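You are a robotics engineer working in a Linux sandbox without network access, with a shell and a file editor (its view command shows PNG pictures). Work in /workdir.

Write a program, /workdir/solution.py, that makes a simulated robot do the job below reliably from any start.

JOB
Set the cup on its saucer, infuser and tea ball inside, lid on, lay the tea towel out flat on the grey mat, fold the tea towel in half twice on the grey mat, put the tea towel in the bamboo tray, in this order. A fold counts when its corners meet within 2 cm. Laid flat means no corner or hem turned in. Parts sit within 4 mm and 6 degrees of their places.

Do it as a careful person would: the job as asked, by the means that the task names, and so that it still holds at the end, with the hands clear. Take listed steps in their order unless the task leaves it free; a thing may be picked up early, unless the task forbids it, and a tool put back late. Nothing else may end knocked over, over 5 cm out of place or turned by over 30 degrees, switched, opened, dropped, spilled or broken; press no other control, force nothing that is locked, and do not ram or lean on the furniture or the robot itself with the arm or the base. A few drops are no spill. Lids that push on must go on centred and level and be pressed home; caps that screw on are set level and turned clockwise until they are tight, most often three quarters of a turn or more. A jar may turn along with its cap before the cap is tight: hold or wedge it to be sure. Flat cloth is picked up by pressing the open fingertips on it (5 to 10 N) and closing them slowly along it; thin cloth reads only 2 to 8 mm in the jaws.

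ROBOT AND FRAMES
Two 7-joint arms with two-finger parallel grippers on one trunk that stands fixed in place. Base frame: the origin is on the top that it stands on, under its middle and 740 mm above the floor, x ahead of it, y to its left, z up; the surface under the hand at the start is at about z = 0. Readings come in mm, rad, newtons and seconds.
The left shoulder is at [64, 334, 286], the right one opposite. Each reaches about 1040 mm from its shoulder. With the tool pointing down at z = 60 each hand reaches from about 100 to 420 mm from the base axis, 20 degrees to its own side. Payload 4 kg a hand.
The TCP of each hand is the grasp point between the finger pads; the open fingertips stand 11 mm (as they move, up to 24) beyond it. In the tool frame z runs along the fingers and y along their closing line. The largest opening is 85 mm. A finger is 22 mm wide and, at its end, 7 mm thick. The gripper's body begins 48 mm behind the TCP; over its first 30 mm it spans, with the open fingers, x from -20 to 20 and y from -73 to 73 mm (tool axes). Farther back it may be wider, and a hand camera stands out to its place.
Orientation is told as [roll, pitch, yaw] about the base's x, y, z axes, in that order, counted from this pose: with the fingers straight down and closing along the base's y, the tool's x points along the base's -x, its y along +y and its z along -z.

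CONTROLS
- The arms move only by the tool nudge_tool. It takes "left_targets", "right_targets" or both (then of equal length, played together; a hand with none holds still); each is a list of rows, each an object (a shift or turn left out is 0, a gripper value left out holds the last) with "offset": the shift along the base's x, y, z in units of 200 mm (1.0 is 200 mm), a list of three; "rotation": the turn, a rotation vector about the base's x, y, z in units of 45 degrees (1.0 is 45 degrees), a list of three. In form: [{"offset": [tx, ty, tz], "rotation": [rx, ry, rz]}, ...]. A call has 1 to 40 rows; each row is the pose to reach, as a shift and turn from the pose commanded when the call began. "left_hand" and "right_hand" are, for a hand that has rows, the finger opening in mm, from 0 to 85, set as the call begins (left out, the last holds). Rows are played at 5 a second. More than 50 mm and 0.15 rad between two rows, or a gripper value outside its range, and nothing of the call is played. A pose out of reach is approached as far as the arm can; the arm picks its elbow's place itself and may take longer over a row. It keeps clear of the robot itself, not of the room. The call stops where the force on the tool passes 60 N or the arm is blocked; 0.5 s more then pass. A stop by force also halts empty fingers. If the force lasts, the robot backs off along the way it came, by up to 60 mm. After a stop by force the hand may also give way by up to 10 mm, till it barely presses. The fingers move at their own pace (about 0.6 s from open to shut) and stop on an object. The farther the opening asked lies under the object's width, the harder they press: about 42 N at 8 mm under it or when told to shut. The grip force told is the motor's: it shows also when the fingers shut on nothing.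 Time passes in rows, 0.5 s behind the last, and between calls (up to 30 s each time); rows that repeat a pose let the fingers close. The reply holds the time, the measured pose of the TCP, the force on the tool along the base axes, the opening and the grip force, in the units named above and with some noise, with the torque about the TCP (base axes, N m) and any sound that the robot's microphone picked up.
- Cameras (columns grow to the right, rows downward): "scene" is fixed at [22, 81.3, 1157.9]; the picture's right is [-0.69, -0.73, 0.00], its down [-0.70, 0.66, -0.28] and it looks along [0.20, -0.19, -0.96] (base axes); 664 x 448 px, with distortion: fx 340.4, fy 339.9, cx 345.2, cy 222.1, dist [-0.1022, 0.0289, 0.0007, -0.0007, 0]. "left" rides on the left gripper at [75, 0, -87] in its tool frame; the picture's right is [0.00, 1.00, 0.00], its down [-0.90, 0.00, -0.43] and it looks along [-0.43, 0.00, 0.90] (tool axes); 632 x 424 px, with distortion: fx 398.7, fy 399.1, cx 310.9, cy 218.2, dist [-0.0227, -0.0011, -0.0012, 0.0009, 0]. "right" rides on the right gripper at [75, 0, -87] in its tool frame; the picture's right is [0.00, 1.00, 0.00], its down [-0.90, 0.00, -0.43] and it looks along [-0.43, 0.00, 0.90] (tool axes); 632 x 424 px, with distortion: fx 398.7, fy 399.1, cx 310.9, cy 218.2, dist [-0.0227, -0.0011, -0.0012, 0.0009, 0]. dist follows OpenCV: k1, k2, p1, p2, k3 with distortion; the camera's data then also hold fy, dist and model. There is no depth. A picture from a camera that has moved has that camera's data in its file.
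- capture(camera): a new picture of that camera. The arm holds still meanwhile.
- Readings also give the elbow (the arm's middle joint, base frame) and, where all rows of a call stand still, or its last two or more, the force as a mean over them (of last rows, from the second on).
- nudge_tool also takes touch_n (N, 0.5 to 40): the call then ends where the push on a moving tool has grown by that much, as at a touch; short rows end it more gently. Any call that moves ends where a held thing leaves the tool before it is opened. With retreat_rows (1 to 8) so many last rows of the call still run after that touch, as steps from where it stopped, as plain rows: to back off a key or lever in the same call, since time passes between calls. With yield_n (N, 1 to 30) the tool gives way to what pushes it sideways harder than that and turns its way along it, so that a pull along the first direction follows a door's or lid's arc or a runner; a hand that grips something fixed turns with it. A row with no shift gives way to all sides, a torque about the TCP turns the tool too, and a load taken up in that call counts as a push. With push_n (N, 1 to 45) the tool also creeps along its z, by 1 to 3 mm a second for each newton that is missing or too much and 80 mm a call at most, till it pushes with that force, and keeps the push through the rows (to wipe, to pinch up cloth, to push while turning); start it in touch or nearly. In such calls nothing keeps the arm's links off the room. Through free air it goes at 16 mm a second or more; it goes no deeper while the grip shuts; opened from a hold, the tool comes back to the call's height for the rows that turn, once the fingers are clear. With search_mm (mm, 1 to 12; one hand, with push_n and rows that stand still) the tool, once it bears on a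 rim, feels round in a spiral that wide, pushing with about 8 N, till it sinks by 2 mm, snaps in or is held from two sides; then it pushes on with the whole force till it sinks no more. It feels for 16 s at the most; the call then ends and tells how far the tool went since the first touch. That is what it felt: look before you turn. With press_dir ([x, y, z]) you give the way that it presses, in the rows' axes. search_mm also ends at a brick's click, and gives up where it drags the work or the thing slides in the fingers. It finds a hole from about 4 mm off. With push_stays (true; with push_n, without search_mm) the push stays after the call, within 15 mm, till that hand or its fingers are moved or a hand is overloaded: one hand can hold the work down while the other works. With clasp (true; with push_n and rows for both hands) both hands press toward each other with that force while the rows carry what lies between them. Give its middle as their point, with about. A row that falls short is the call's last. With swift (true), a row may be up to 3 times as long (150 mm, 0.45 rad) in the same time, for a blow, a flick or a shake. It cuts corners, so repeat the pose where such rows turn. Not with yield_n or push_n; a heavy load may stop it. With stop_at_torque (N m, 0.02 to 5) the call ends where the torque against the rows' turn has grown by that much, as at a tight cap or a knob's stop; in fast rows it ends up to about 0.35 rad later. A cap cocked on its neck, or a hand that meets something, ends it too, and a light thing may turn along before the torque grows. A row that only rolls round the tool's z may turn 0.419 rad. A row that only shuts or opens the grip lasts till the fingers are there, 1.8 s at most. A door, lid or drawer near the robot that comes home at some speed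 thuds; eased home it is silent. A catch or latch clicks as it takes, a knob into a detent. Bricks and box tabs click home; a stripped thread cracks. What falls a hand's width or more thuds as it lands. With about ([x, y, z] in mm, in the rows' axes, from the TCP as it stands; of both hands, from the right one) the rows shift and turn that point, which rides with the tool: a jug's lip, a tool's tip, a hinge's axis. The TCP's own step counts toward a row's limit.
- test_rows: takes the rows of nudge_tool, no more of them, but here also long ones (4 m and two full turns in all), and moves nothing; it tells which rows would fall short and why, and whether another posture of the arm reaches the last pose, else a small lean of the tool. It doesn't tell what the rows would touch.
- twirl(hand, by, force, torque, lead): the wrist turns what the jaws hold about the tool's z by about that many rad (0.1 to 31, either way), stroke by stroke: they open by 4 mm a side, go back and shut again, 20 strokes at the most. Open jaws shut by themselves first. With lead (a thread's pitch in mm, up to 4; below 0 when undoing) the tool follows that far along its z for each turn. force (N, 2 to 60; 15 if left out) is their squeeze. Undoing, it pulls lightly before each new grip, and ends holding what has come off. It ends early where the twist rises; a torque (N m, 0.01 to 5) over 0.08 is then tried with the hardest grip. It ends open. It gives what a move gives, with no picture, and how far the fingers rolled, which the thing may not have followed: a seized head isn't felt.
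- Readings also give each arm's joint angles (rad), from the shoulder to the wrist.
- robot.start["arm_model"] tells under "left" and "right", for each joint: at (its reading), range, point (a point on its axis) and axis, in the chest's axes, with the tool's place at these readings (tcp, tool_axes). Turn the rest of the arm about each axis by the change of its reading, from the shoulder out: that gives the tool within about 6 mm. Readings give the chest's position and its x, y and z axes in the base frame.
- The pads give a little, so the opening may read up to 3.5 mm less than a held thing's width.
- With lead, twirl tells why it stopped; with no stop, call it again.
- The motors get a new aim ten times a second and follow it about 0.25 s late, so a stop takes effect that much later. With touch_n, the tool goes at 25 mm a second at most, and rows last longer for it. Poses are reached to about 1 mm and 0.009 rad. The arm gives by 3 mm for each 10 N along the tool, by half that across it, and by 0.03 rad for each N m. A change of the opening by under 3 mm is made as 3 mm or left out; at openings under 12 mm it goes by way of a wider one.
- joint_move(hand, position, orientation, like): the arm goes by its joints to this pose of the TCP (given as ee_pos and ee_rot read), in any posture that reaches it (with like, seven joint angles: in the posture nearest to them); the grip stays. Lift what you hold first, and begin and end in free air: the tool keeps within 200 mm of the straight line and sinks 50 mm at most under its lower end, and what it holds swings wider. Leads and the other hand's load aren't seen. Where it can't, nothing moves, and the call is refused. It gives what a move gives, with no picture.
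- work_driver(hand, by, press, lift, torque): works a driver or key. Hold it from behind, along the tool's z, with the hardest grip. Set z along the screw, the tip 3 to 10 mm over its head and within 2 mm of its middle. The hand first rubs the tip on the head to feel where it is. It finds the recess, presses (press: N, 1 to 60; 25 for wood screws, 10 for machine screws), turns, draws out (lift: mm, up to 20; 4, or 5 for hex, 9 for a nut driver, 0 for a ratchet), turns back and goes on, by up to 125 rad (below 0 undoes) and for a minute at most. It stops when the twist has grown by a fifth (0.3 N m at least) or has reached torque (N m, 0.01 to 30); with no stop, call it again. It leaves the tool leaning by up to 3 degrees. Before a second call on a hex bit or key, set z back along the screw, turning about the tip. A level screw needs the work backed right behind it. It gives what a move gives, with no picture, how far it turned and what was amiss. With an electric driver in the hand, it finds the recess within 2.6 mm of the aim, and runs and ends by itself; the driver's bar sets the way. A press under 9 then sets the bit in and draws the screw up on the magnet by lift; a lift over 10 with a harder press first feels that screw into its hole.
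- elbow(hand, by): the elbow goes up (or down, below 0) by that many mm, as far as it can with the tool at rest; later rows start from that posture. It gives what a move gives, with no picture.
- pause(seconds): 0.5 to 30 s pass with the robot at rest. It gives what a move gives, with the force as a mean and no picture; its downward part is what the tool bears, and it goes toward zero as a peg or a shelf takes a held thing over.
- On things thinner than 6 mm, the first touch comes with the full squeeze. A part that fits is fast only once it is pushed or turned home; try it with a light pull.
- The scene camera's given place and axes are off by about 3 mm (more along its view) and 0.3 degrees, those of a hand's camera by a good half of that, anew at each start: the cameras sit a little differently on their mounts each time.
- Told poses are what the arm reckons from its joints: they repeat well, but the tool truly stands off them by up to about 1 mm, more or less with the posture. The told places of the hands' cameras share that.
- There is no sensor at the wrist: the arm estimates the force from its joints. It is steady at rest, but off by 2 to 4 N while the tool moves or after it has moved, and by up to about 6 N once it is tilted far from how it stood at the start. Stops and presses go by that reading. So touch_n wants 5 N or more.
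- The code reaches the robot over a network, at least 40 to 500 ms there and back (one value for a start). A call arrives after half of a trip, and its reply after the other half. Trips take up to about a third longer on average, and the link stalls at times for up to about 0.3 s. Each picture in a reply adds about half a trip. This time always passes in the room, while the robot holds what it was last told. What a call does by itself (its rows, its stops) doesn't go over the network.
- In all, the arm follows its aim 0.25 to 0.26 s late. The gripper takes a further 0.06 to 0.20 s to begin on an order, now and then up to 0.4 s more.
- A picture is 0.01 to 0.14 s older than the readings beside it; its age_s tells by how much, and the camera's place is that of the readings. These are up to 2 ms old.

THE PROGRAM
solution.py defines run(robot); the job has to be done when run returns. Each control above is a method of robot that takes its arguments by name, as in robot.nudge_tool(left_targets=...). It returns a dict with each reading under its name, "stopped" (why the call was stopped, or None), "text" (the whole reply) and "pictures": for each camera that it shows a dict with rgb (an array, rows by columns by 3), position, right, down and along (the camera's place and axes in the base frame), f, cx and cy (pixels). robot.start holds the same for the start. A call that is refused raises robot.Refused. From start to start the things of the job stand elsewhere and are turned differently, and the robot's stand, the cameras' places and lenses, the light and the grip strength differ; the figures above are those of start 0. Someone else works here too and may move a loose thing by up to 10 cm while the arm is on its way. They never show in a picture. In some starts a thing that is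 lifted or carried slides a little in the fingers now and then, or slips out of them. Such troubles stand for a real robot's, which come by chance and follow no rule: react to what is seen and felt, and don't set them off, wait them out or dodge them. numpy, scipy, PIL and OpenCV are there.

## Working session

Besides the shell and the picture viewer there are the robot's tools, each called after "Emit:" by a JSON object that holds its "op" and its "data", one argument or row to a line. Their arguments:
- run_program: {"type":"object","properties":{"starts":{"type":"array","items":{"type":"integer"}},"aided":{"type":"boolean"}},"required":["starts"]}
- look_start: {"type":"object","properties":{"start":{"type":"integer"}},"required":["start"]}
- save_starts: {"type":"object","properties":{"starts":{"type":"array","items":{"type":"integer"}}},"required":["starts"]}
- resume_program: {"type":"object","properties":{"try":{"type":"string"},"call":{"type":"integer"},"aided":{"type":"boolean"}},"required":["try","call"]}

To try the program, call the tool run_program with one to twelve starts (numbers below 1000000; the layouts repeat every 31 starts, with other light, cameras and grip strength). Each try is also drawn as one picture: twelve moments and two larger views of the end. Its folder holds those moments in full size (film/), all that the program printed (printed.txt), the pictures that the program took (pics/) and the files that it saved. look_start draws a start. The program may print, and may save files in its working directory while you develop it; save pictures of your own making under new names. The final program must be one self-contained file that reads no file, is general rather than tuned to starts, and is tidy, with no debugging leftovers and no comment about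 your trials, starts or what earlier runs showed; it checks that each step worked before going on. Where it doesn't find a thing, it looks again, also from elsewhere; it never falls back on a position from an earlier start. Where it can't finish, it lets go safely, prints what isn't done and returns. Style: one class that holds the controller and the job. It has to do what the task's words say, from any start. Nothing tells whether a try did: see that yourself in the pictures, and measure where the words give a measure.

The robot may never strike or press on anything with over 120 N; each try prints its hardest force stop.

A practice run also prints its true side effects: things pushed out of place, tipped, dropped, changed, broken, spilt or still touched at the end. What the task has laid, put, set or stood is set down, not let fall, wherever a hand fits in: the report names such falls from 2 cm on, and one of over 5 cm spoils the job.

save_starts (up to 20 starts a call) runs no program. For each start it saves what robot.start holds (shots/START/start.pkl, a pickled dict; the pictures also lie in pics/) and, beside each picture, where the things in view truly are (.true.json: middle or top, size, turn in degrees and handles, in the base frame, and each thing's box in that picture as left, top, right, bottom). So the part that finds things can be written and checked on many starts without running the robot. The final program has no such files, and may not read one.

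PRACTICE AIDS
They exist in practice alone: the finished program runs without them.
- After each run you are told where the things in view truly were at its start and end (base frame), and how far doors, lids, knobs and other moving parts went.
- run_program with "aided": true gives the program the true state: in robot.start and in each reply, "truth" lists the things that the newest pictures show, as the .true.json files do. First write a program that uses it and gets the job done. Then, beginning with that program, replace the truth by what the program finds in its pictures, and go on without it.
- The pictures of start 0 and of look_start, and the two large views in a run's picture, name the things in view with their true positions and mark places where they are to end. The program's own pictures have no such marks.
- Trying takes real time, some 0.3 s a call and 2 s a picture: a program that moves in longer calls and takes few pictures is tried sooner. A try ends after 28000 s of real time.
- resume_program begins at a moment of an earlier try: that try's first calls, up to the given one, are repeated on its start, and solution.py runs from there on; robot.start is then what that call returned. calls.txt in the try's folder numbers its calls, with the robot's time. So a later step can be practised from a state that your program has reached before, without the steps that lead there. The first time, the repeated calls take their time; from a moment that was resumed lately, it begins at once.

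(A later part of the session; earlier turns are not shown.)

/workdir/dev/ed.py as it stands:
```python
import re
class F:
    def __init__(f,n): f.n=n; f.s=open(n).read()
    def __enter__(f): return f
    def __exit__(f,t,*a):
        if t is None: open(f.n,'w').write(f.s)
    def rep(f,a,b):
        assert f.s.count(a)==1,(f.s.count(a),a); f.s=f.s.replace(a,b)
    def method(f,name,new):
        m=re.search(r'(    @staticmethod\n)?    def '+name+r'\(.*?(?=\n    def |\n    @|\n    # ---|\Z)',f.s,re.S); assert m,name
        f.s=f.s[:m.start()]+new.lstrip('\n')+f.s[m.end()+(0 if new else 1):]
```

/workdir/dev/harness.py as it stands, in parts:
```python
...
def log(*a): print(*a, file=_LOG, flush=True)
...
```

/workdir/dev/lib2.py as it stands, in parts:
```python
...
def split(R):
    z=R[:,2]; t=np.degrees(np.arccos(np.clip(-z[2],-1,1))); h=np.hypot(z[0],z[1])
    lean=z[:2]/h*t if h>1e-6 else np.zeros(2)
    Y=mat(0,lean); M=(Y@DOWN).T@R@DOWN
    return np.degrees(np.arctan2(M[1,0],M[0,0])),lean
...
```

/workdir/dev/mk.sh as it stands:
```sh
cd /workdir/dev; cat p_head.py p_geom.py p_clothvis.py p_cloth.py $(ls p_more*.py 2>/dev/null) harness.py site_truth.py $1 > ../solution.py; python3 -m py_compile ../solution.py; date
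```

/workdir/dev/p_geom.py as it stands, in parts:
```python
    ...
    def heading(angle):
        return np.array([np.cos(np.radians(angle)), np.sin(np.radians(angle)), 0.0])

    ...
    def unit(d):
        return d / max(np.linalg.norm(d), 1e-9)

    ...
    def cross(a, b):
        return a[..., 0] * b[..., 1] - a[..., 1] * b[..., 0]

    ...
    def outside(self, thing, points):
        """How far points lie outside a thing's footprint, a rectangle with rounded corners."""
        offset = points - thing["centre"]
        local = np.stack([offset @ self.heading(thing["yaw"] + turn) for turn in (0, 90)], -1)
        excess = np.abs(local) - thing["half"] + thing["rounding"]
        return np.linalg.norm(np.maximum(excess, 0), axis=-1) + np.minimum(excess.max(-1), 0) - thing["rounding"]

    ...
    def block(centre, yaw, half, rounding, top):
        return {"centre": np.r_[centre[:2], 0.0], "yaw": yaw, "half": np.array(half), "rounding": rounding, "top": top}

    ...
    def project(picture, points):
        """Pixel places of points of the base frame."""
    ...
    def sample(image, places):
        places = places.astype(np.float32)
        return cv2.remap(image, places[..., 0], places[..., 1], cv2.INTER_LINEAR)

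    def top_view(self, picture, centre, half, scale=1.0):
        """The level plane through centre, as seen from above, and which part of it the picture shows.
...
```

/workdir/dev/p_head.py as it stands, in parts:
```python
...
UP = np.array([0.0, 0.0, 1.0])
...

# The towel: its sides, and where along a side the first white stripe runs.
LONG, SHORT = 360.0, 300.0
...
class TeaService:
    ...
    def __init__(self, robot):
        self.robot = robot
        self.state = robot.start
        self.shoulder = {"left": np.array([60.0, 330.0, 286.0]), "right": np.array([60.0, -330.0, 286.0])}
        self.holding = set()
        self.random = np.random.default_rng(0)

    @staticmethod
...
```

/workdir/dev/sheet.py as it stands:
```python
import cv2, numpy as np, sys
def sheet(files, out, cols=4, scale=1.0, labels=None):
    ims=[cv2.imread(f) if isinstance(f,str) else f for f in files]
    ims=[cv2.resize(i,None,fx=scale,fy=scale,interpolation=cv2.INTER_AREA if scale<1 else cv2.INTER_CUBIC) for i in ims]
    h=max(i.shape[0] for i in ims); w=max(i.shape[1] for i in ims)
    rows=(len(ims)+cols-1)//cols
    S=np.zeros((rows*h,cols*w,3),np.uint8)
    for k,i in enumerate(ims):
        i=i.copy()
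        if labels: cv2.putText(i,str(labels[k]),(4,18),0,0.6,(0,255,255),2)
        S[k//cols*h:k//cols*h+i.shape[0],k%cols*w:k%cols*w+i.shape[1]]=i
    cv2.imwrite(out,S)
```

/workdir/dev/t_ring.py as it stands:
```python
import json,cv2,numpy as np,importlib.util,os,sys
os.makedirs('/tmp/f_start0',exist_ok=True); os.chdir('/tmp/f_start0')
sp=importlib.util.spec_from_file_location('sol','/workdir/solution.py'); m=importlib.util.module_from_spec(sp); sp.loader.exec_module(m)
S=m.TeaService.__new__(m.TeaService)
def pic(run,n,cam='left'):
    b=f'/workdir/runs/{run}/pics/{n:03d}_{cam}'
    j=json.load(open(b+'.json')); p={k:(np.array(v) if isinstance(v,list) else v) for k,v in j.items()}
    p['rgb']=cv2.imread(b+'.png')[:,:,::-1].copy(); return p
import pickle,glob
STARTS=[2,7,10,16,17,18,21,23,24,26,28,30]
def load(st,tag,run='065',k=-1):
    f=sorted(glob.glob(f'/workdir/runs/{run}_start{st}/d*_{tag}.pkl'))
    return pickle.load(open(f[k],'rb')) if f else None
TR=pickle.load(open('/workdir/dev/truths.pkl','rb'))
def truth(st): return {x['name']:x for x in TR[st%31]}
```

View /workdir/dev/o.png

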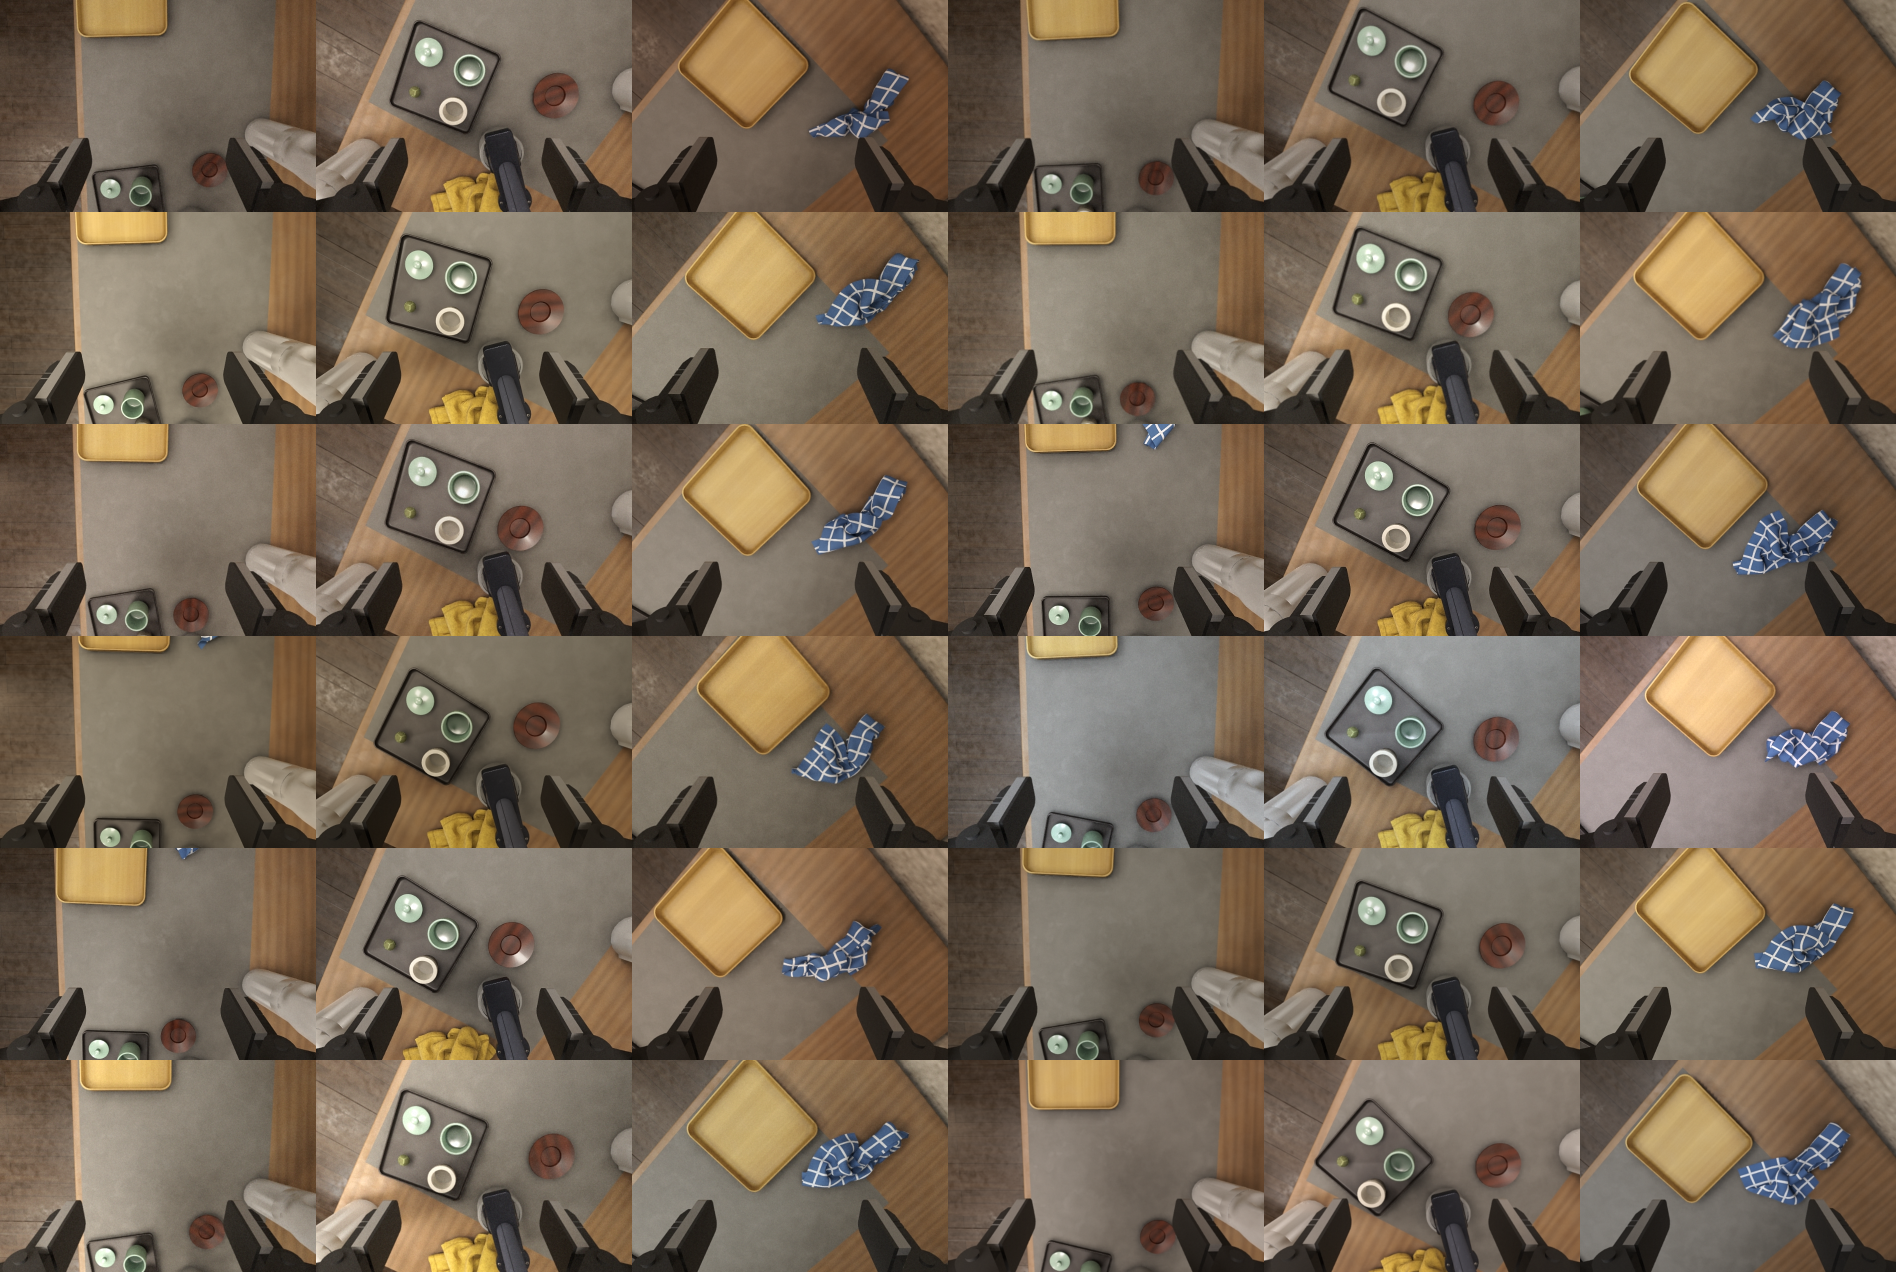

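```bash
cd /workdir/dev; mkdir -p old/065; cp p_*.py old/065/; cat > p_see.py <<'E'

    # --------------------------------------------------------------- seeing things

    def tones(self, image, camera):
        """log(R/G), log(B/G) and log(G) of each pixel, against the mat's grey in that camera."""
        red, green, blue = cv2.split(np.log(cv2.GaussianBlur(image.astype(np.float32), (0, 0), 0.7) + 8))
        return cv2.merge([red - green, blue - green, green]) - self.grey.get(camera, np.float32(0))

    def likeness(self, tones, hue):
        """How well tones fit a hue, however deep or pale it shows, from 0 to 1."""
        depth = np.hypot(*hue)
        if depth == 0:
            return np.exp(-(tones[..., :2] ** 2).sum(-1) / 0.09 ** 2)
        along, aside = tones[..., :2] @ hue / depth, self.cross(tones, np.array(hue)) / depth
        return np.clip(2 * along / depth - 0.3, 0, 1) * np.exp(-(aside / (0.06 + 0.08 * np.abs(along))) ** 2)

    def find_rectangle(self, pictures, likeness, size, top):
        """The block of that size whose border best fits a likeness of tones, or None."""
        scale, band, votes = 2.5, 12, 0.0
        for picture in pictures:
            image, seen, origin = self.top_view(picture, WORK + top * UP, 720, scale)
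            votes = votes + seen * (likeness(self.tones(image, picture["camera"])) - 0.5)
        votes = np.clip(votes, -0.5, 0.5).astype(np.float32)
        reach = int((np.hypot(*size) / 2 + band) / scale)
        x, y = np.meshgrid(*[np.arange(-reach, reach + 1) * scale] * 2)

        def match(yaw):
            beyond = self.outside(self.block([0, 0], yaw, np.array(size) / 2, 14, top), np.stack([x, y, 0 * x], -1))
            kernel = -np.clip(beyond / scale, -1, 1) * (np.abs(beyond) < band)
            _, score, _, place = cv2.minMaxLoc(cv2.filter2D(votes, -1, 2 * kernel / np.abs(kernel).sum(),
                                                            borderType=cv2.BORDER_CONSTANT))
            return score, yaw, place

        yaw = max(map(match, range(0, 90 if size[0] == size[1] else 180, 5)))[1]
        score, yaw, place = max(map(match, yaw + np.arange(-3, 3.1, 0.5)))
        self.last_score = score
        return self.block(origin[:2] + scale * np.array(place), yaw, np.array(size) / 2, 14, top) if score > 0.2 else None

    def outline_match(self, picture, part, places, blur):
        """How well a part's outlines show in the picture, for each place [x, y, z of its top, tilt].

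        The tilt, in radians, is about the picture's right; blur is how far off an edge may be, in mm.
        """
        ways = np.array([self.heading(angle) for angle in np.arange(0, 360, 7.5)])
        middle, points, normals = places[:, :3].mean(0), [], []
        for radius, height, rounding in part["edges"]:
            ring = radius * ways + (height - part["height"]) * UP
            normal = np.cross(np.cross(UP, ways), picture["position"] - middle - ring)
            normal /= np.linalg.norm(normal, axis=1, keepdims=True)
            points.append(ring + rounding * normal)
            normals.append(np.sign(rounding) * normal)
        points, normals = np.concatenate(points), np.concatenate(normals)
        points = places[:, None, :3] + points + places[:, 3, None, None] * np.cross(picture["right"], points)
        inner, outer = (self.sample(picture["tones"], self.project(picture, points + side * blur * normals))
                        for side in (-1, 1))
        step = (inner - outer) @ np.r_[2 * self.unit(np.array(part["hue"])), part["bright"]]
        seen = self.sample(picture["seen"], self.project(picture, points))
        return (seen * self.likeness(inner, part["hue"]) * np.tanh(np.maximum(step, 0) / 0.4)).mean(1)

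    def see_part(self, picture, name, near, reach, loose=False):
        """Where a part of the tea set shows within reach of a place of its foot: (foot, tilt, match).

        Only a loose part, one in the fingers, may be tilted.
        """
        part = PARTS[name]
        x, y = (axis.ravel() for axis in np.meshgrid(*[np.arange(-reach, reach + 1, 2 + reach / 150)] * 2))
        places = np.r_[near + part["height"] * UP, 0] + np.c_[x, y, 0 * x, 0 * x]
        chunks = np.array_split(places, 1 + len(places) // 2000)
        best = places[np.argmax(np.concatenate([self.outline_match(picture, part, chunk, 2.2) for chunk in chunks]))]
        ray = best[:3] - picture["position"]
        pixel = np.linalg.norm(ray) / picture["f"]
        places = best + self.random.normal(size=(500, 4)) * [1.5, 1.5, 1.5, 0.04 * loose]
        places[:, :3] += self.random.normal(size=(500, 1)) * 4 * self.unit(ray)
        for blur in np.geomspace(2.0, 1.2 * pixel, 9):
            match = self.outline_match(picture, part, places, blur)
            elite = places[np.argsort(match)[-50:]]
            best = elite.mean(0)
            places = best + self.random.normal(size=(300, 50)) @ (elite - best) * 1.15 / np.sqrt(50)
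        turned = np.cross(picture["right"], UP) * best[3]
        return best[:3] - part["height"] * (UP + turned), np.degrees(best[3]), match.max()
E
python3 - <<'E'
from ed import F
with F('p_head.py') as f:
    f.rep('''# The towel: its sides''','''# Where both hands work well, and so where the search for things begins.
WORK = np.array([350.0, -200.0, 0.0])

# The tea set, in mm above each part's foot. A hue is log(R/G), log(B/G) against the mat's grey.
# An edge is a ring (radius, height, rounding), with the rounding negative where it faces inward.
PARTS = {
    "saucer": {"radius": 52, "height": 15, "hue": (0.33, -0.08), "bright": 0, "edges": [(51.5, 13.0, 1.0)]},
    "cup": {"radius": 30, "height": 70, "hue": (-0.13, -0.01), "bright": 1,
            "edges": [(28.1, 68.0, 2.1), (28.1, 68.0, -2.1)]},
    "infuser": {"radius": 30, "height": 49, "hue": (0.0, 0.0), "bright": 1,
                "edges": [(28.6, 48.0, 1.0), (22.7, 48.0, -1.0)]},
    "ball": {"radius": 13, "height": 24, "hue": (-0.05, -0.32), "bright": 0, "edges": [(0.0, 12.0, 12.3)]},
    "lid": {"radius": 30, "height": 30, "hue": (-0.13, -0.01), "bright": 1, "edges": [(28.7, 8.5, 1.5)]},
}

# The towel: its sides''')
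    f.rep("        self.holding = set()\n","        self.holding = set()\n        self.grey = {}\n")
E
sed -i 's/p_geom.py p_clothvis.py/p_geom.py p_see.py p_clothvis.py/' mk.sh; bash mk.sh y2.py
cat >> t_ring.py <<'E'
S.grey={}; S.random=np.random.default_rng(0)
np.set_printoptions(precision=1,suppress=True,linewidth=220)
def prep(p,cam):
    p['camera']=cam
    seen=np.zeros(p['rgb'].shape[:2],np.float32); seen[2:-2,2:-2]=1
    for o in p.get('fingers',[]): cv2.fillConvexPoly(seen,o,0)
    p['seen']=seen; p['tones']=S.tones(p['rgb'],cam); return p
def calib(st):
    S.grey={}
    for tag,cam in(('site','left'),('far','right'),('scene','scene')):
        p=load(st,tag)['p']; im,seen,_=S.top_view(p,m.WORK,180,3); S.grey[cam]=np.median(S.tones(im,cam)[seen],0)
E
python3 - <<'E'
import sys,time; sys.path.insert(0,'/workdir/dev')
from t_ring import *
N={'saucer':'wooden saucer','cup':'tall tea cup','infuser':'tea infuser','ball':'tea ball','lid':'tea cup lid'}
for st in STARTS:
    T=truth(st); calib(st); ps=[prep(load(st,t)['p'],c) for t,c in(('site','left'),('tea','left'),('far','right'))]
    t0=time.time(); out=[]
    for n,like,size,top in(('grey mat',lambda t:S.likeness(t,(0,0)),(860,540),0),('bamboo tray',lambda t:S.likeness(t,(.12,-.39)),(240,240),28),('black tray',lambda t:np.clip(-.3-t[...,2],0,.5)*2,(200,200),14)):
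        b=S.find_rectangle(ps,like,size,top); x=load(st,'check_ball')['things'].get(n) or T.get(n)
        out.append('%s %.2f %s %.1f'%(n[:3],S.last_score,b and x and (b['centre']-x.get('centre',x.get('top')))[:2],(b['yaw']-x['yaw']+45)%90-45 if b and x else 99))
    t1=time.time()
    for k,n in N.items():
        f,t,q=S.see_part(ps[1],k,np.array([150,30,0 if k=='saucer' else 4.]),230)
        out.append('%s %s %.2f'%(k,f-np.r_[T[n]['centre'][:2],T[n]['foot_top_z'][0]],q))
    print(st,*out,'%.1f %.1f'%(t1-t0,time.time()-t1))
E
```

```text
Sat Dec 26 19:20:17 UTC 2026
2 gre 0.50 [ 5. -2.] 0.5 bam 0.76 [ 3. -1.] 0.0 bla 0.58 [-1.5 -5. ] 0.0 saucer [ 0.4 -5.8 -8.9] 0.65 cup [ 0.5 -3.6 -6.3] 0.74 infuser [ 1.1 -3.2 -3.5] 0.76 ball [ 1.9 -8.3 11.5] 0.81 lid [ 0.8 -4.1  0.7] 0.96 4.3 2.0
7 gre 0.53 [2.5 3. ] 0.0 bam 0.82 [1.5 2. ] 0.0 bla 0.56 [ 0.  -1.5] 0.0 saucer [-0.4 -2.3 -7.6] 0.63 cup [ 1.5  0.6 -5.1] 0.68 infuser [1.6 0.3 0.3] 0.68 ball [ 2.1 -5.  14.5] 0.79 lid [ 1.9 -1.4  5. ] 0.94 3.8 1.6
10 gre 0.50 [1.5 3. ] 0.0 bam 0.76 [1.5 3. ] 0.5 bla 0.55 [-1.5  3. ] 0.0 saucer [-2.3 -1.1 -8.7] 0.59 cup [ 0.3  2.5 -3.4] 0.66 infuser [0.5 1.6 3.5] 0.75 ball [ 1.8 -2.4 16.9] 0.81 lid [0.8 2.5 1.2] 0.96 3.6 1.6
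16 gre 0.49 [-1. -2.] 0.0 bam 0.74 [-1. -2.] 0.0 bla 0.60 [-4.  -3.5] 0.0 saucer [-3.4 -3.  -9. ] 0.55 cup [-1.2 -1.2 -6.4] 0.68 infuser [-1.3 -2.  -0.4] 0.69 ball [-0.3 -7.3 14.3] 0.77 lid [-2.  -2.8  2.6] 0.94 3.9 1.7
17 gre 0.52 [2.5 0.5] 0.0 bam 0.85 [0.5 0. ] -0.5 bla 0.59 [-0.5 -2. ] 0.0 saucer [-0.  -1.6 -4.9] 0.55 cup [ 0.7  0.1 -4.4] 0.64 infuser [ 2.8 -2.3 10.1] 0.62 ball [ 1.2 -3.7 12.6] 0.78 lid [ 0.9 -0.2  3.3] 0.96 3.5 2.0
18 gre 0.53 [0.  0.5] 0.0 bam 0.71 [-1.  1.] 0.0 bla 0.56 [-1. -1.] 0.0 saucer [-1.4 -1.4 -2.6] 0.65 cup [-1.3 -0.2  1.1] 0.76 infuser [-1.6 -0.1  2.4] 0.85 ball [-0.5 -3.9 14.1] 0.83 lid [-1.7 -1.1  7.5] 0.95 3.9 1.6
21 gre 0.50 [2.5 5.5] 0.0 bam 0.64 [1.  4.5] 0.0 bla 0.54 [2. 1.] 0.0 saucer [ 0.1  0.8 -6.4] 0.57 cup [2.4 2.1 4.3] 0.80 infuser [2.2 2.4 1.5] 0.81 ball [ 3.7 -1.7 14.1] 0.80 lid [1.5 1.6 4.3] 0.94 3.3 1.5
23 gre 0.46 [0.  0.5] 0.0 bam 0.68 [ 0.  -2.5] -0.5 bla 0.55 [-2.5 -2. ] -0.5 saucer [-3.9 -1.5 -8.6] 0.64 cup [-1.4  0.5  2.4] 0.65 infuser [-2.1  1.1 -0.2] 0.78 ball [-1.4 -3.6 12.1] 0.80 lid [-2.7 -0.6 10.6] 0.89 4.2 1.9
24 gre 0.58 [1.5 2. ] 0.0 bam 0.81 [-1. -3.] -0.5 bla 0.55 [ 0.5 -0.5] 0.0 saucer [ -1.5   0.8 -10.5] 0.52 cup [ 0.4  1.9 -0.2] 0.79 infuser [-0.1  3.4 -5.6] 0.74 ball [ 1.3 -5.3 14.3] 0.81 lid [ 0.   1.4 -0.9] 0.97 3.8 1.9
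26 gre 0.47 [ 0. -2.] 0.0 bam 0.75 [-3.5 -1. ] 0.0 bla 0.61 [-1.  -3.5] 0.5 saucer [-2.6 -3.6 -8.6] 0.65 cup [-1.4  0.4 -4. ] 0.76 infuser [-0.5 -0.9 -1.9] 0.82 ball [ 0.9 -5.2 11.3] 0.80 lid [-1.  -0.6  2. ] 0.96 4.2 1.9
28 gre 0.47 [1.5 3. ] 0.0 bam 0.78 [0. 1.] 0.0 bla 0.53 [-3.  1.] 0.0 saucer [-2.1 -0.6 -5.2] 0.62 cup [-0.7  1.4  0.2] 0.76 infuser [ 1.5 -0.   3.9] 0.76 ball [ 1.3 -3.7 14.5] 0.78 lid [-0.5 -0.2  5.5] 0.94 4.0 1.8
30 gre 0.49 [ 2.5 -3. ] 0.0 bam 0.83 [ 0. -4.] 0.0 bla 0.50 [ 1.5 -5.5] 0.0 saucer [-0.9 -3.4 -7.6] 0.67 cup [ 1.2 -1.   1.1] 0.70 infuser [ 1.3 -0.9 -1.9] 0.78 ball [ 2.3 -7.8 14.3] 0.80 lid [ 1.3 -2.2  4.4] 0.95 4.1 2.2
```

```bash
cd /workdir/dev; cat > t_near.py <<'E'
import sys,time; sys.path.insert(0,'/workdir/dev')
from t_ring import *
N={'saucer':'wooden saucer','cup':'tall tea cup','infuser':'tea infuser','ball':'tea ball','lid':'tea cup lid'}
TG={'cup':'saucer','infuser':'cup','ball':'infuser','lid':'infuser'}
def foot(D,k):
    x=D['things'][N[k]]; return np.r_[x['centre'][:2],x['centre'][2]-m.PARTS[k]['height']/2]
res={}
def add(key,v): res.setdefault(key,[]).append(v)
for st in STARTS[:-1]:
    calib(st); e=[]
    for k in TG:
        D=load(st,'pick_'+k); p=prep(D['p'],'left'); t=foot(D,k); f,_,q=S.see_part(p,k,t+[3,-2,0],12)
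        ray=f+m.PARTS[k]['height']*m.UP-p['position']; fx=f-ray*(f[2]-t[2])/ray[2]
        add('pick free '+k,np.r_[f-t,100*q]); add('pick fixed '+k,np.r_[fx-t,100*q])
        D=load(st,'place_'+k); p=prep(D['p'],'left'); t=foot(D,TG[k]); h=foot(D,k)
        f,_,q=S.see_part(p,TG[k],t+[3,-2,0],12); g,tilt,r=S.see_part(p,k,h+[-2,1,2],8,k in('cup','infuser'))
        add('target '+k,np.r_[f-t,100*q]); add('held '+k,np.r_[g-h,100*r,tilt]); add('rel '+k,(f-t)-(g-h))
        D=load(st,'check_'+k); p=prep(D['p'],'left'); t=foot(D,k); f,_,q=S.see_part(p,k,t+[3,-2,0],12); add('check '+k,np.r_[f-t,100*q])
        t=foot(D,'saucer'); f,_,q=S.see_part(p,'saucer',t+[3,-2,0],12); add('check saucer '+k,np.r_[f-t,100*q])
for k in sorted(res): v=np.array(res[k]); print('%-20s'%k,'mean',v.mean(0),'sd',v.std(0),'min',v.min(0),'max',v.max(0))
E
python3 t_near.py
```

```text
check ball           mean [ 0.2 -0.2  2.9 51.4] sd [1.5 1.6 4.6 9.6] min [-3.5 -3.9 -4.9 36.8] max [ 2.1  2.5 10.3 65.3]
check cup            mean [-0.1  0.2  0.9 62.1] sd [1.1 1.4 1.6 4.2] min [-2.2 -2.7 -1.5 53. ] max [ 1.5  1.8  3.5 69.8]
check infuser        mean [ 0.1 -0.1  1.5 66. ] sd [1.4 1.5 1.7 4.5] min [-2.2 -3.2 -0.6 56.3] max [ 2.6  2.2  5.  73.1]
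check lid            mean [ 0.1  0.1  2.2 67.2] sd [1.2 1.4 1.4 6.7] min [-1.5 -2.9 -0.1 55.8] max [ 1.9  2.6  4.4 76.8]
check saucer ball    mean [-0.4  0.  -4.7 33.5] sd [1.3 1.5 1.7 2.9] min [-2.9 -3.5 -6.9 28.5] max [ 1.4  2.  -1.7 37.5]
check saucer cup     mean [-0.5 -0.  -4.3 33.4] sd [1.2 1.6 2.1 2.5] min [-2.9 -3.6 -7.  28.4] max [ 1.4  2.  -0.1 36.1]
check saucer infuser mean [-0.5  0.1 -4.4 33.3] sd [1.2 1.6 1.9 2.9] min [-2.8 -3.4 -7.2 28.2] max [ 1.4  2.2 -1.4 38.3]
check saucer lid     mean [-0.6  0.  -4.5 33.1] sd [1.1 1.5 2.2 2.9] min [-2.5 -3.3 -7.4 27.5] max [ 1.5  2.  -1.3 37.1]
held ball            mean [ 0.9 -0.7  1.4 27.6  0. ] sd [1.2 1.3 1.7 5.2 0. ] min [-0.7 -2.9 -1.6 21.9  0. ] max [ 3.3  1.8  4.3 40.5  0. ]
held cup             mean [-4.6  2.  -0.9  6.4 -2.4] sd [3.1 1.3 2.5 1.9 1.6] min [-8.5 -0.1 -4.4  4.4 -4.7] max [ 3.6  4.2  4.4 11.3  1.2]
held infuser         mean [-1.3  0.6 -0.4 27.3 -1. ] sd [1.  1.6 1.2 5.6 0.5] min [-3.2 -1.6 -2.5 22.3 -1.7] max [-0.   4.   1.8 43.8 -0.2]
held lid             mean [-0.2 -0.1  0.9 14.9  0. ] sd [1.  1.3 1.2 2.1 0. ] min [-2.1 -3.  -0.5 12.3  0. ] max [ 2.1  2.3  3.2 19.1  0. ]
pick fixed ball      mean [-0.7  0.4  0.  59.3] sd [1.1 1.5 0.  4.1] min [-2.8 -2.9  0.  48.5] max [ 1.   2.8  0.  65. ]
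pick fixed cup       mean [-0.7  0.2  0.  26.2] sd [1.1 1.4 0.  4.2] min [-2.8 -3.   0.  16.5] max [ 0.9  2.1  0.  31.9]
pick fixed infuser   mean [ 0.4  0.   0.  58.3] sd [1.  1.3 0.  8.1] min [-1.3 -2.4  0.  39.2] max [ 1.9  2.6  0.  68.3]
pick fixed lid       mean [-1.2  0.3  0.  71.3] sd [1.2 1.3 0.  6.6] min [-3.2 -2.4  0.  56.1] max [ 1.3  2.1  0.  79.1]
pick free ball       mean [ 4.4 -2.3  7.5 59.3] sd [1.2 1.1 1.6 4.1] min [ 2.  -4.2  5.  48.5] max [ 6.1 -0.4 10.8 65. ]
pick free cup        mean [ 0.  -0.   1.  26.2] sd [1.2 1.3 1.7 4.2] min [-1.3 -2.7 -1.9 16.5] max [ 2.5  2.2  4.2 31.9]
pick free infuser    mean [ 0.1  0.1 -0.4 58.3] sd [1.1 1.4 1.4 8.1] min [-1.6 -1.9 -2.8 39.2] max [ 2.3  3.1  2.4 68.3]
pick free lid        mean [-0.4  0.   1.1 71.3] sd [1.2 1.2 1.4 6.6] min [-2.4 -2.3 -0.7 56.1] max [ 1.8  1.9  3.6 79.1]
rel ball             mean [-1.3  1.2 -1.9] sd [0.7 0.9 1.1] min [-2.2 -0.1 -3.9] max [ 0.   2.7 -0.6]
rel cup              mean [ 3.7 -1.9 -2.2] sd [3.1 1.  1.8] min [-4.7 -3.3 -5.7] max [ 7.4  0.4 -0.1]
rel infuser          mean [ 1.2  0.2 -0.3] sd [0.7 0.6 1.6] min [-0.1 -1.  -2.7] max [2.9 1.2 2.6]
rel lid              mean [ 0.3  0.2 -0.9] sd [0.5 0.7 1.2] min [-0.7 -0.9 -3. ] max [1.2 1.6 0.6]
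target ball          mean [-0.3  0.4 -0.4 33.4] sd [1.2 1.6 1.5 5.6] min [-2.2 -2.4 -2.5 25.5] max [ 1.8  3.7  1.5 46.5]
target cup           mean [-0.9  0.1 -3.  41. ] sd [1.4 1.3 1.6 7.6] min [-2.8 -2.5 -4.6 30.5] max [ 2.2  1.9  0.1 50.7]
target infuser       mean [-0.2  0.9 -0.6 12.5] sd [1.2 1.6 2.2 1.4] min [-1.9 -1.5 -3.5 11.1] max [ 2.6  4.   3.1 15.7]
target lid           mean [ 0.1  0.1  0.1 26.4] sd [1.4 1.4 2.  3.8] min [-2.6 -2.3 -2.9 20.4] max [ 2.6  2.4  3.8 32.8]
```

```bash
cd /workdir/dev; cat > t_prof.py <<'E'
import sys,time; sys.path.insert(0,'/workdir/dev')
from t_ring import *
from sheet import sheet
N={'saucer':'wooden saucer','cup':'tall tea cup','infuser':'tea infuser','ball':'tea ball','lid':'tea cup lid'}
def foot(D,k):
    x=D['things'][N[k]]; return np.r_[x['centre'][:2],x['centre'][2]-m.PARTS[k]['height']/2]
ways=np.array([S.heading(a) for a in np.arange(0,360,5)])
def ringpts(p,c,e):
    r,h,ro=e; ring=c+r*ways+h*m.UP; n=np.cross(np.cross(m.UP,ways),p['position']-ring); n/=np.linalg.norm(n,axis=1,keepdims=True); return ring+ro*n,n
from scipy.optimize import minimize
data={}
for st in STARTS[:-1]:
    calib(st); offs=[]
    for tag in('pick_infuser','check_infuser','place_ball'):
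        D=load(st,tag); p=prep(D['p'],'left'); t=foot(D,'infuser'); f,_,q=S.see_part(p,'infuser',t,6); offs.append((f-t)@np.array([p['right'],p['down'],p['along']]).T)
    e=np.mean(offs,0)
    for tag,k in(('pick_cup','cup'),('place_cup','cup'),('place_infuser','cup'),('check_cup','cup'),('place_cup','saucer'),('place_infuser','saucer'),('check_cup','saucer'),('place_infuser','infuser'),('place_lid','lid'),('pick_lid','lid'),('check_lid','lid'),('pick_ball','ball')):
        D=load(st,tag); p=prep(D['p'],'left'); data.setdefault(k,[]).append((p,foot(D,k)+e@np.array([p['right'],p['down'],p['along']]),tag))
def fit(k,e0,free,tags=None):
    def f(q,dl):
        e=np.array(e0,float); e[free]=q; tot=[]
        for p,c,tag in data[k]:
            if tags and tag not in tags: continue
            P,n=ringpts(p,c,e); a,b=(S.sample(p['tones'],S.project(p,(P+s*dl*n)[None])) for s in(-1,1))
            tot.append((np.tanh(np.linalg.norm((a-b)*[2,2,1],axis=-1)/.4)*S.sample(p['seen'],S.project(p,P[None]))).mean())
        return -np.mean(tot)
    q=np.array(e0,float)[free]
    for dl in(1.2,.7):
        o=minimize(f,q,args=(dl,),method='Nelder-Mead',options=dict(initial_simplex=np.r_[q[None],q+np.eye(len(q))*.8],xatol=.03)); q=o.x
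    print(k,e0,tags,'->',np.round(q,2).tolist(),round(-o.fun,2))
fit('cup',(28.1,68,2.1),[0,1]); fit('cup',(28.1,68,-2.1),[0,1]); fit('cup',(28.1,68,-2.1),[0,1,2]); fit('cup',(20,18,10),[0,1],('pick_cup','place_cup','place_infuser')); fit('cup',(22,16,8),[1],('pick_cup','place_cup','place_infuser'))
fit('saucer',(51.5,13,1),[0,1]); fit('saucer',(22,9,0),[0,1],('place_cup',)); fit('lid',(28.7,8.5,1.5),[0,1]); fit('lid',(28.7,8.5,1.5),[0,1,2]); fit('ball',(0,12,12.5),[1,2]); fit('infuser',(20,4,4),[0,1]);fit('infuser',(28.6,48,1),[0,1]);fit('infuser',(22.7,48,-1),[0,1])
ims=[]
for k,i,es in(('cup',0,[(28.1,68,2.1),(28.1,68,-2.1),(20,18,10)]),('cup',1,[(28.1,68,2.1),(28.1,68,-2.1),(20,18,10)]),('cup',2,[(28.1,68,2.1),(28.1,68,-2.1),(20,18,10)]),('infuser',0,[(28.6,48,1),(22.7,48,-1),(20,4,4)])):
    p,c,_=data[k][i]; im=cv2.resize(p['rgb'][:,:,::-1],None,fx=2,fy=2,interpolation=cv2.INTER_CUBIC)
    for e in es:
        for u in S.project(p,ringpts(p,c,e)[0]): cv2.circle(im,tuple(np.round((u+.5)*2-.5).astype(int).tolist()),1,(255,0,255),-1)
    ims.append(im[100:,380:880])
sheet(ims,'/workdir/dev/o.png',4,1)
E
python3 t_prof.py
```

```text
cup (28.1, 68, 2.1) None -> [27.71, 68.74] 0.6
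cup (28.1, 68, -2.1) None -> [28.36, 69.48] 0.61
cup (28.1, 68, -2.1) None -> [25.87, 69.3, 0.17] 0.64
cup (20, 18, 10) ('pick_cup', 'place_cup', 'place_infuser') -> [20.06, 19.0] 0.54
cup (22, 16, 8) ('pick_cup', 'place_cup', 'place_infuser') -> [18.4] 0.54
saucer (51.5, 13, 1) None -> [50.83, 11.97] 0.61
saucer (22, 9, 0) ('place_cup',) -> [21.55, 5.32] 0.52
lid (28.7, 8.5, 1.5) None -> [28.83, 8.64] 0.77
lid (28.7, 8.5, 1.5) None -> [27.53, 8.51, 2.75] 0.77
ball (0, 12, 12.5) None -> [12.35, 12.88] 0.88
infuser (20, 4, 4) None -> [19.44, 2.54] 0.45
infuser (28.6, 48, 1) None -> [28.46, 48.29] 0.38
infuser (22.7, 48, -1) None -> [22.76, 48.41] 0.66
```

View /workdir/dev/o.png

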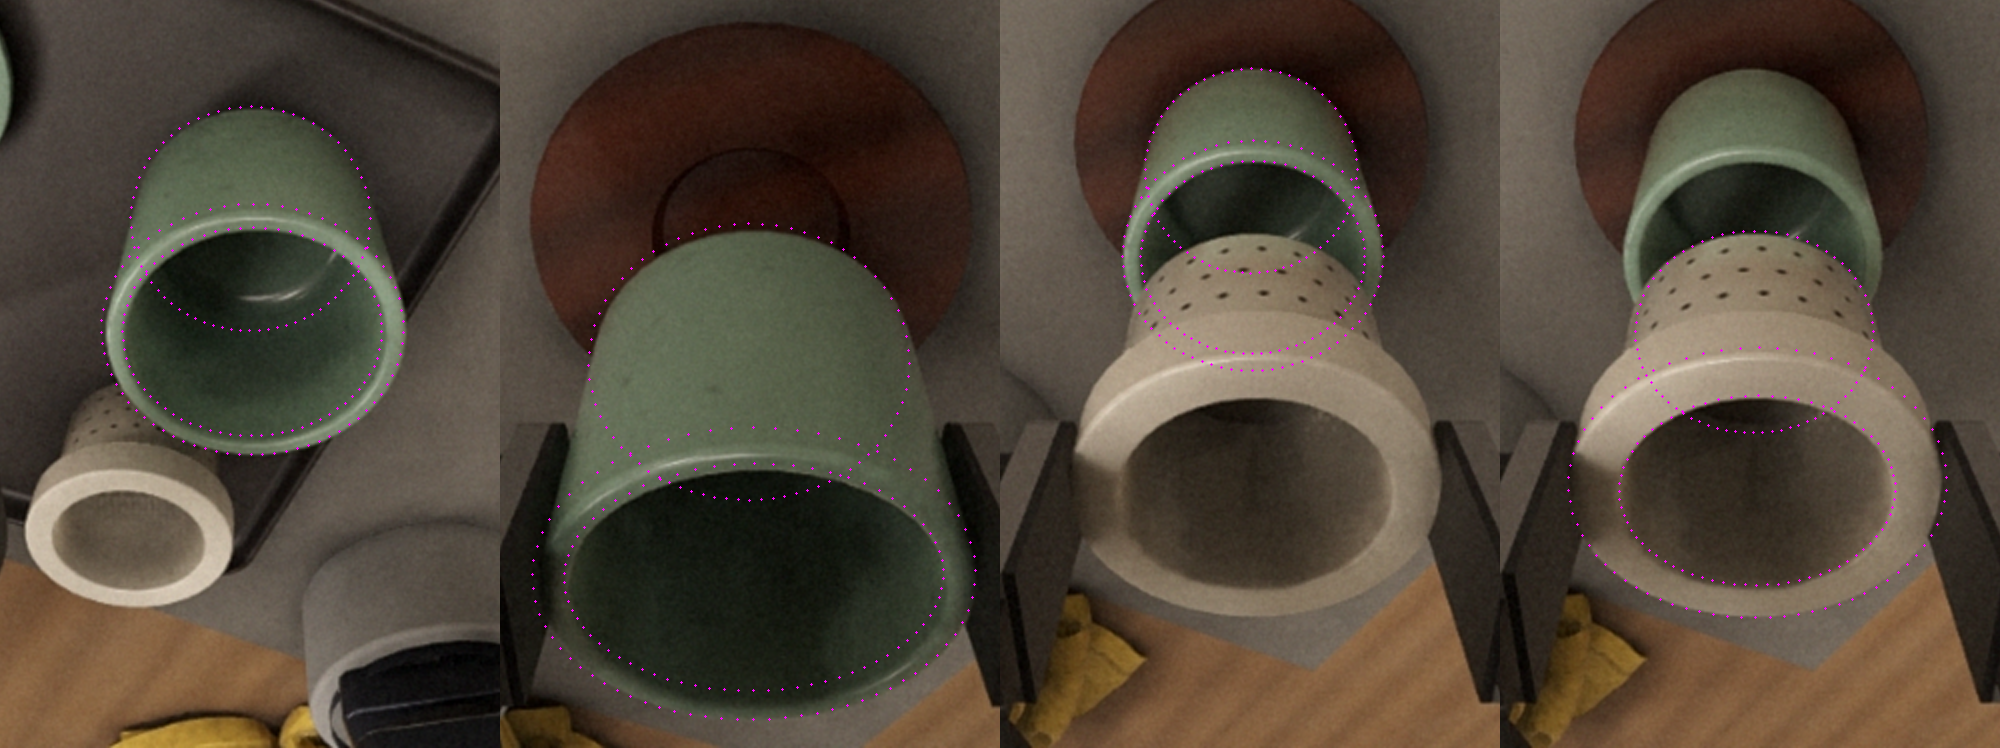

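```bash
cd /workdir/dev; python3 - <<'E'
from ed import F
with F('p_head.py') as f:
    f.rep('[(51.5, 13.0, 1.0)]','[(50.8, 12.0, 1.0)]')
    f.rep('''"hue": (-0.13, -0.01), "bright": 1,
            "edges": [(28.1, 68.0, 2.1), (28.1, 68.0, -2.1)]''','''"hue": (-0.15, -0.04), "bright": 1,
            "edges": [(27.7, 68.7, 2.1), (26.5, 69.3, -0.5), (20.0, 19.0, 10.0)]''')
    f.rep('[(28.6, 48.0, 1.0), (22.7, 48.0, -1.0)]','[(28.5, 48.3, 1.0), (22.7, 48.4, -1.0), (19.4, 2.5, 4.0)]')
    f.rep('(0.0, 12.0, 12.3)','(0.0, 12.3, 12.9)'); f.rep('(28.7, 8.5, 1.5)','(28.8, 8.6, 1.5)')
    f.rep('"hue": (-0.13, -0.01), "bright": 1, "edges"','"hue": (-0.14, -0.02), "bright": 1, "edges"')
with F('p_see.py') as f:
    f.rep('/ 0.09 ** 2','/ 0.11 ** 2'); f.rep('(aside / (0.06 + 0.08 * np.abs(along))) ** 2','(aside / 0.11) ** 2')
E
bash mk.sh y2.py; python3 t_near.py | grep -v "check saucer [bil]\|free"
```

```text
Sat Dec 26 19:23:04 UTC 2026
check ball           mean [-1.3  0.3 -7.5 52.6] sd [1.5 1.6 4.5 9.6] min [ -4.5  -3.4 -15.6  37.8] max [ 0.6  2.6 -0.1 65.7]
check cup            mean [-0.7  0.3 -0.9 52.6] sd [1.  1.4 1.5 2.1] min [-2.7 -2.7 -3.3 47.7] max [ 0.8  1.9  1.4 55.2]
check infuser        mean [ 0.6 -0.1  2.5 45.5] sd [1.3 1.5 2.  2.8] min [-2.  -3.4 -0.5 41.1] max [ 2.7  2.1  5.4 49.4]
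check lid            mean [ 0.1  0.1  1.2 79.6] sd [1.2 1.4 1.5 5.6] min [-1.5 -3.1 -0.8 70. ] max [ 1.8  2.4  3.4 89.4]
check saucer cup     mean [ 0.1 -0.2  0.2 34.9] sd [1.3 1.5 2.  2.5] min [-2.3 -3.6 -2.2 30.2] max [ 2.   1.8  4.1 38.3]
held ball            mean [-2.4  1.  -2.5 31.9  0. ] sd [1.1 2.1 1.5 4.4 0. ] min [-4.1 -2.3 -5.1 26.4  0. ] max [ 0.4  5.5  0.1 41.1  0. ]
held cup             mean [-1.2  0.4 -0.4 22.  -0.4] sd [1.2 1.4 1.4 2.1 0.4] min [-2.9 -2.6 -2.8 19.7 -1.2] max [ 1.2  3.   2.  27.2  0.2]
held infuser         mean [-0.4  0.4 -0.1 26.  -0.4] sd [1.2 1.4 1.5 4.4 0.3] min [-1.7 -1.7 -2.3 20.8 -0.9] max [ 2.1  3.2  2.  37.8  0.1]
held lid             mean [-0.4 -0.1  0.4 24.3  0. ] sd [1.1 1.3 1.5 1.7 0. ] min [-2.1 -2.8 -1.8 21.2  0. ] max [ 1.6  2.3  3.  27.   0. ]
pick fixed ball      mean [-0.1 -0.  -0.  60.8] sd [1.  1.4 0.  3.5] min [-2.  -3.1 -0.  52.1] max [ 1.5  2.1  0.  64.7]
pick fixed cup       mean [ 0.1  0.1  0.  47.4] sd [1.1 1.3 0.  3.4] min [-2.  -3.1  0.  39.2] max [ 1.7  1.9  0.  52.8]
pick fixed infuser   mean [ 0.5  0.   0.  44.6] sd [0.9 1.3 0.  4.5] min [-1.1 -2.4  0.  32.4] max [ 2.1  2.3  0.  50.2]
pick fixed lid       mean [-0.9  0.1  0.  87.5] sd [1.2 1.2 0.  3.7] min [-3.  -2.4  0.  79.7] max [ 1.6  1.8  0.  91. ]
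rel ball             mean [ 2.2 -0.6  1.7] sd [0.7 0.8 1.3] min [ 0.5 -2.2 -0.7] max [3.6 0.8 3.8]
rel cup              mean [ 1.6 -0.6  0.6] sd [0.4 0.6 0.6] min [ 0.8 -1.6 -0.6] max [2.2 0.1 1.5]
rel infuser          mean [ 0.5 -0.1  0. ] sd [0.6 0.6 1.2] min [-0.4 -1.1 -2.3] max [1.2 1.  1.8]
rel lid              mean [ 0.9  0.1 -0. ] sd [0.4 0.7 1.1] min [ 0.1 -1.1 -2.4] max [1.5 1.3 1.5]
target ball          mean [-0.2  0.4 -0.7 23.5] sd [1.3 1.5 1.6 4.2] min [-2.2 -2.3 -3.4 18. ] max [ 2.1  3.3  1.2 33.7]
target cup           mean [ 0.4 -0.2  0.2 43.3] sd [1.4 1.2 1.4 7.6] min [-1.5 -2.7 -1.4 33.6] max [ 3.4  1.3  3.4 53. ]
target infuser       mean [ 0.1  0.3 -0.1 23.5] sd [1.3 1.5 1.8 1.2] min [-1.9 -2.2 -2.  20.8] max [ 2.5  2.7  2.8 24.8]
target lid           mean [ 0.5 -0.   0.3 18.1] sd [1.2 1.3 1.9 2.1] min [-2.  -2.3 -2.3 14.1] max [ 2.6  2.2  4.3 21.7]
```

```bash
cd /workdir/dev; cat > t_near2.py <<'E'
import sys,time; sys.path.insert(0,'/workdir/dev')
from t_ring import *
N={'saucer':'wooden saucer','cup':'tall tea cup','infuser':'tea infuser','ball':'tea ball','lid':'tea cup lid'}
TG={'cup':'saucer','infuser':'cup','ball':'infuser','lid':'infuser'}
def foot(D,k):
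    x=D['things'][N[k]]; return np.r_[x['centre'][:2],x['centre'][2]-m.PARTS[k]['height']/2]
data={}
for st in STARTS[:-1]:
    calib(st)
    for k in TG: D=load(st,'place_'+k); prep(D['p'],'left'); data.setdefault(k,[]).append(D)
def ev(k):
    v=[]
    for D in data[k]:
        p=D['p']; t=foot(D,TG[k]); h=foot(D,k)
        f,_,q=S.see_part(p,TG[k],t+[3,-2,0],6); g,tilt,r=S.see_part(p,k,h+[-2,1,2],6,k in('cup','infuser'))
        a=S.heading(D['pose'][3]); e=(f-t)-(g-h); v.append([e@a,e@np.cross(m.UP,a),e[2],tilt,100*r])
    v=np.array(v); return '%s %s sd %s'%(k,v.mean(0),v.std(0))
for sh in((20,19,10),(20,20,10),(24,18.5,6),(23,19,7),(19.5,19,10)):
    m.PARTS['cup']['edges'][2]=sh; print(sh,ev('cup'),ev('infuser'))
for e in((28.8,8.6,1.5),(27.5,8.5,2.75),(27.8,9,2.2),(28.4,9,1.5)):
    m.PARTS['lid']['edges'][0]=e; print(e,ev('lid'))
E
python3 t_near2.py
```

```text
(20, 19, 10) cup [-1.8  0.2  0.6 -0.4 21.9] sd [0.4 0.6 0.6 0.3 2.2] infuser [-0.5 -0.  -0.  -0.5 25.7] sd [0.6 0.6 1.1 0.2 4.4]
(20, 20, 10) cup [-1.   0.2  0.4 -0.  21.1] sd [0.3 0.6 0.6 0.3 2.5] infuser [-0.6 -0.1  0.1 -0.5 26.2] sd [0.5 0.6 0.9 0.3 4.2]
(24, 18.5, 6) cup [-1.6  0.1  0.7 -0.3 21.7] sd [0.5 0.6 0.5 0.3 2. ] infuser [-0.5 -0.1  0.  -0.4 26. ] sd [0.5 0.6 1.  0.2 4.4]
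(23, 19, 7) cup [-1.5  0.2  0.4 -0.3 20.9] sd [0.5 0.6 0.6 0.4 1.9] infuser [-0.5 -0.1  0.1 -0.4 26.1] sd [0.4 0.6 1.  0.2 3.8]
(19.5, 19, 10) cup [-0.8  0.2  0.1 -0.1 21.3] sd [0.5 0.6 0.6 0.4 2.2] infuser [-0.7 -0.1  0.3 -0.4 26.3] sd [0.5 0.5 0.9 0.3 3.9]
(28.8, 8.6, 1.5) lid [-0.9 -0.3 -0.1  0.  23.6] sd [0.4 0.6 0.9 0.  2. ]
(27.5, 8.5, 2.75) lid [-1.2 -0.3  0.5  0.  24.5] sd [0.7 0.6 1.4 0.  2.1]
(27.8, 9, 2.2) lid [-0.2 -0.4 -0.4  0.  24.4] sd [0.5 0.7 1.  0.  2.4]
(28.4, 9, 1.5) lid [ 0.4 -0.3 -1.   0.  24.5] sd [0.5 0.6 0.8 0.  1.5]
```

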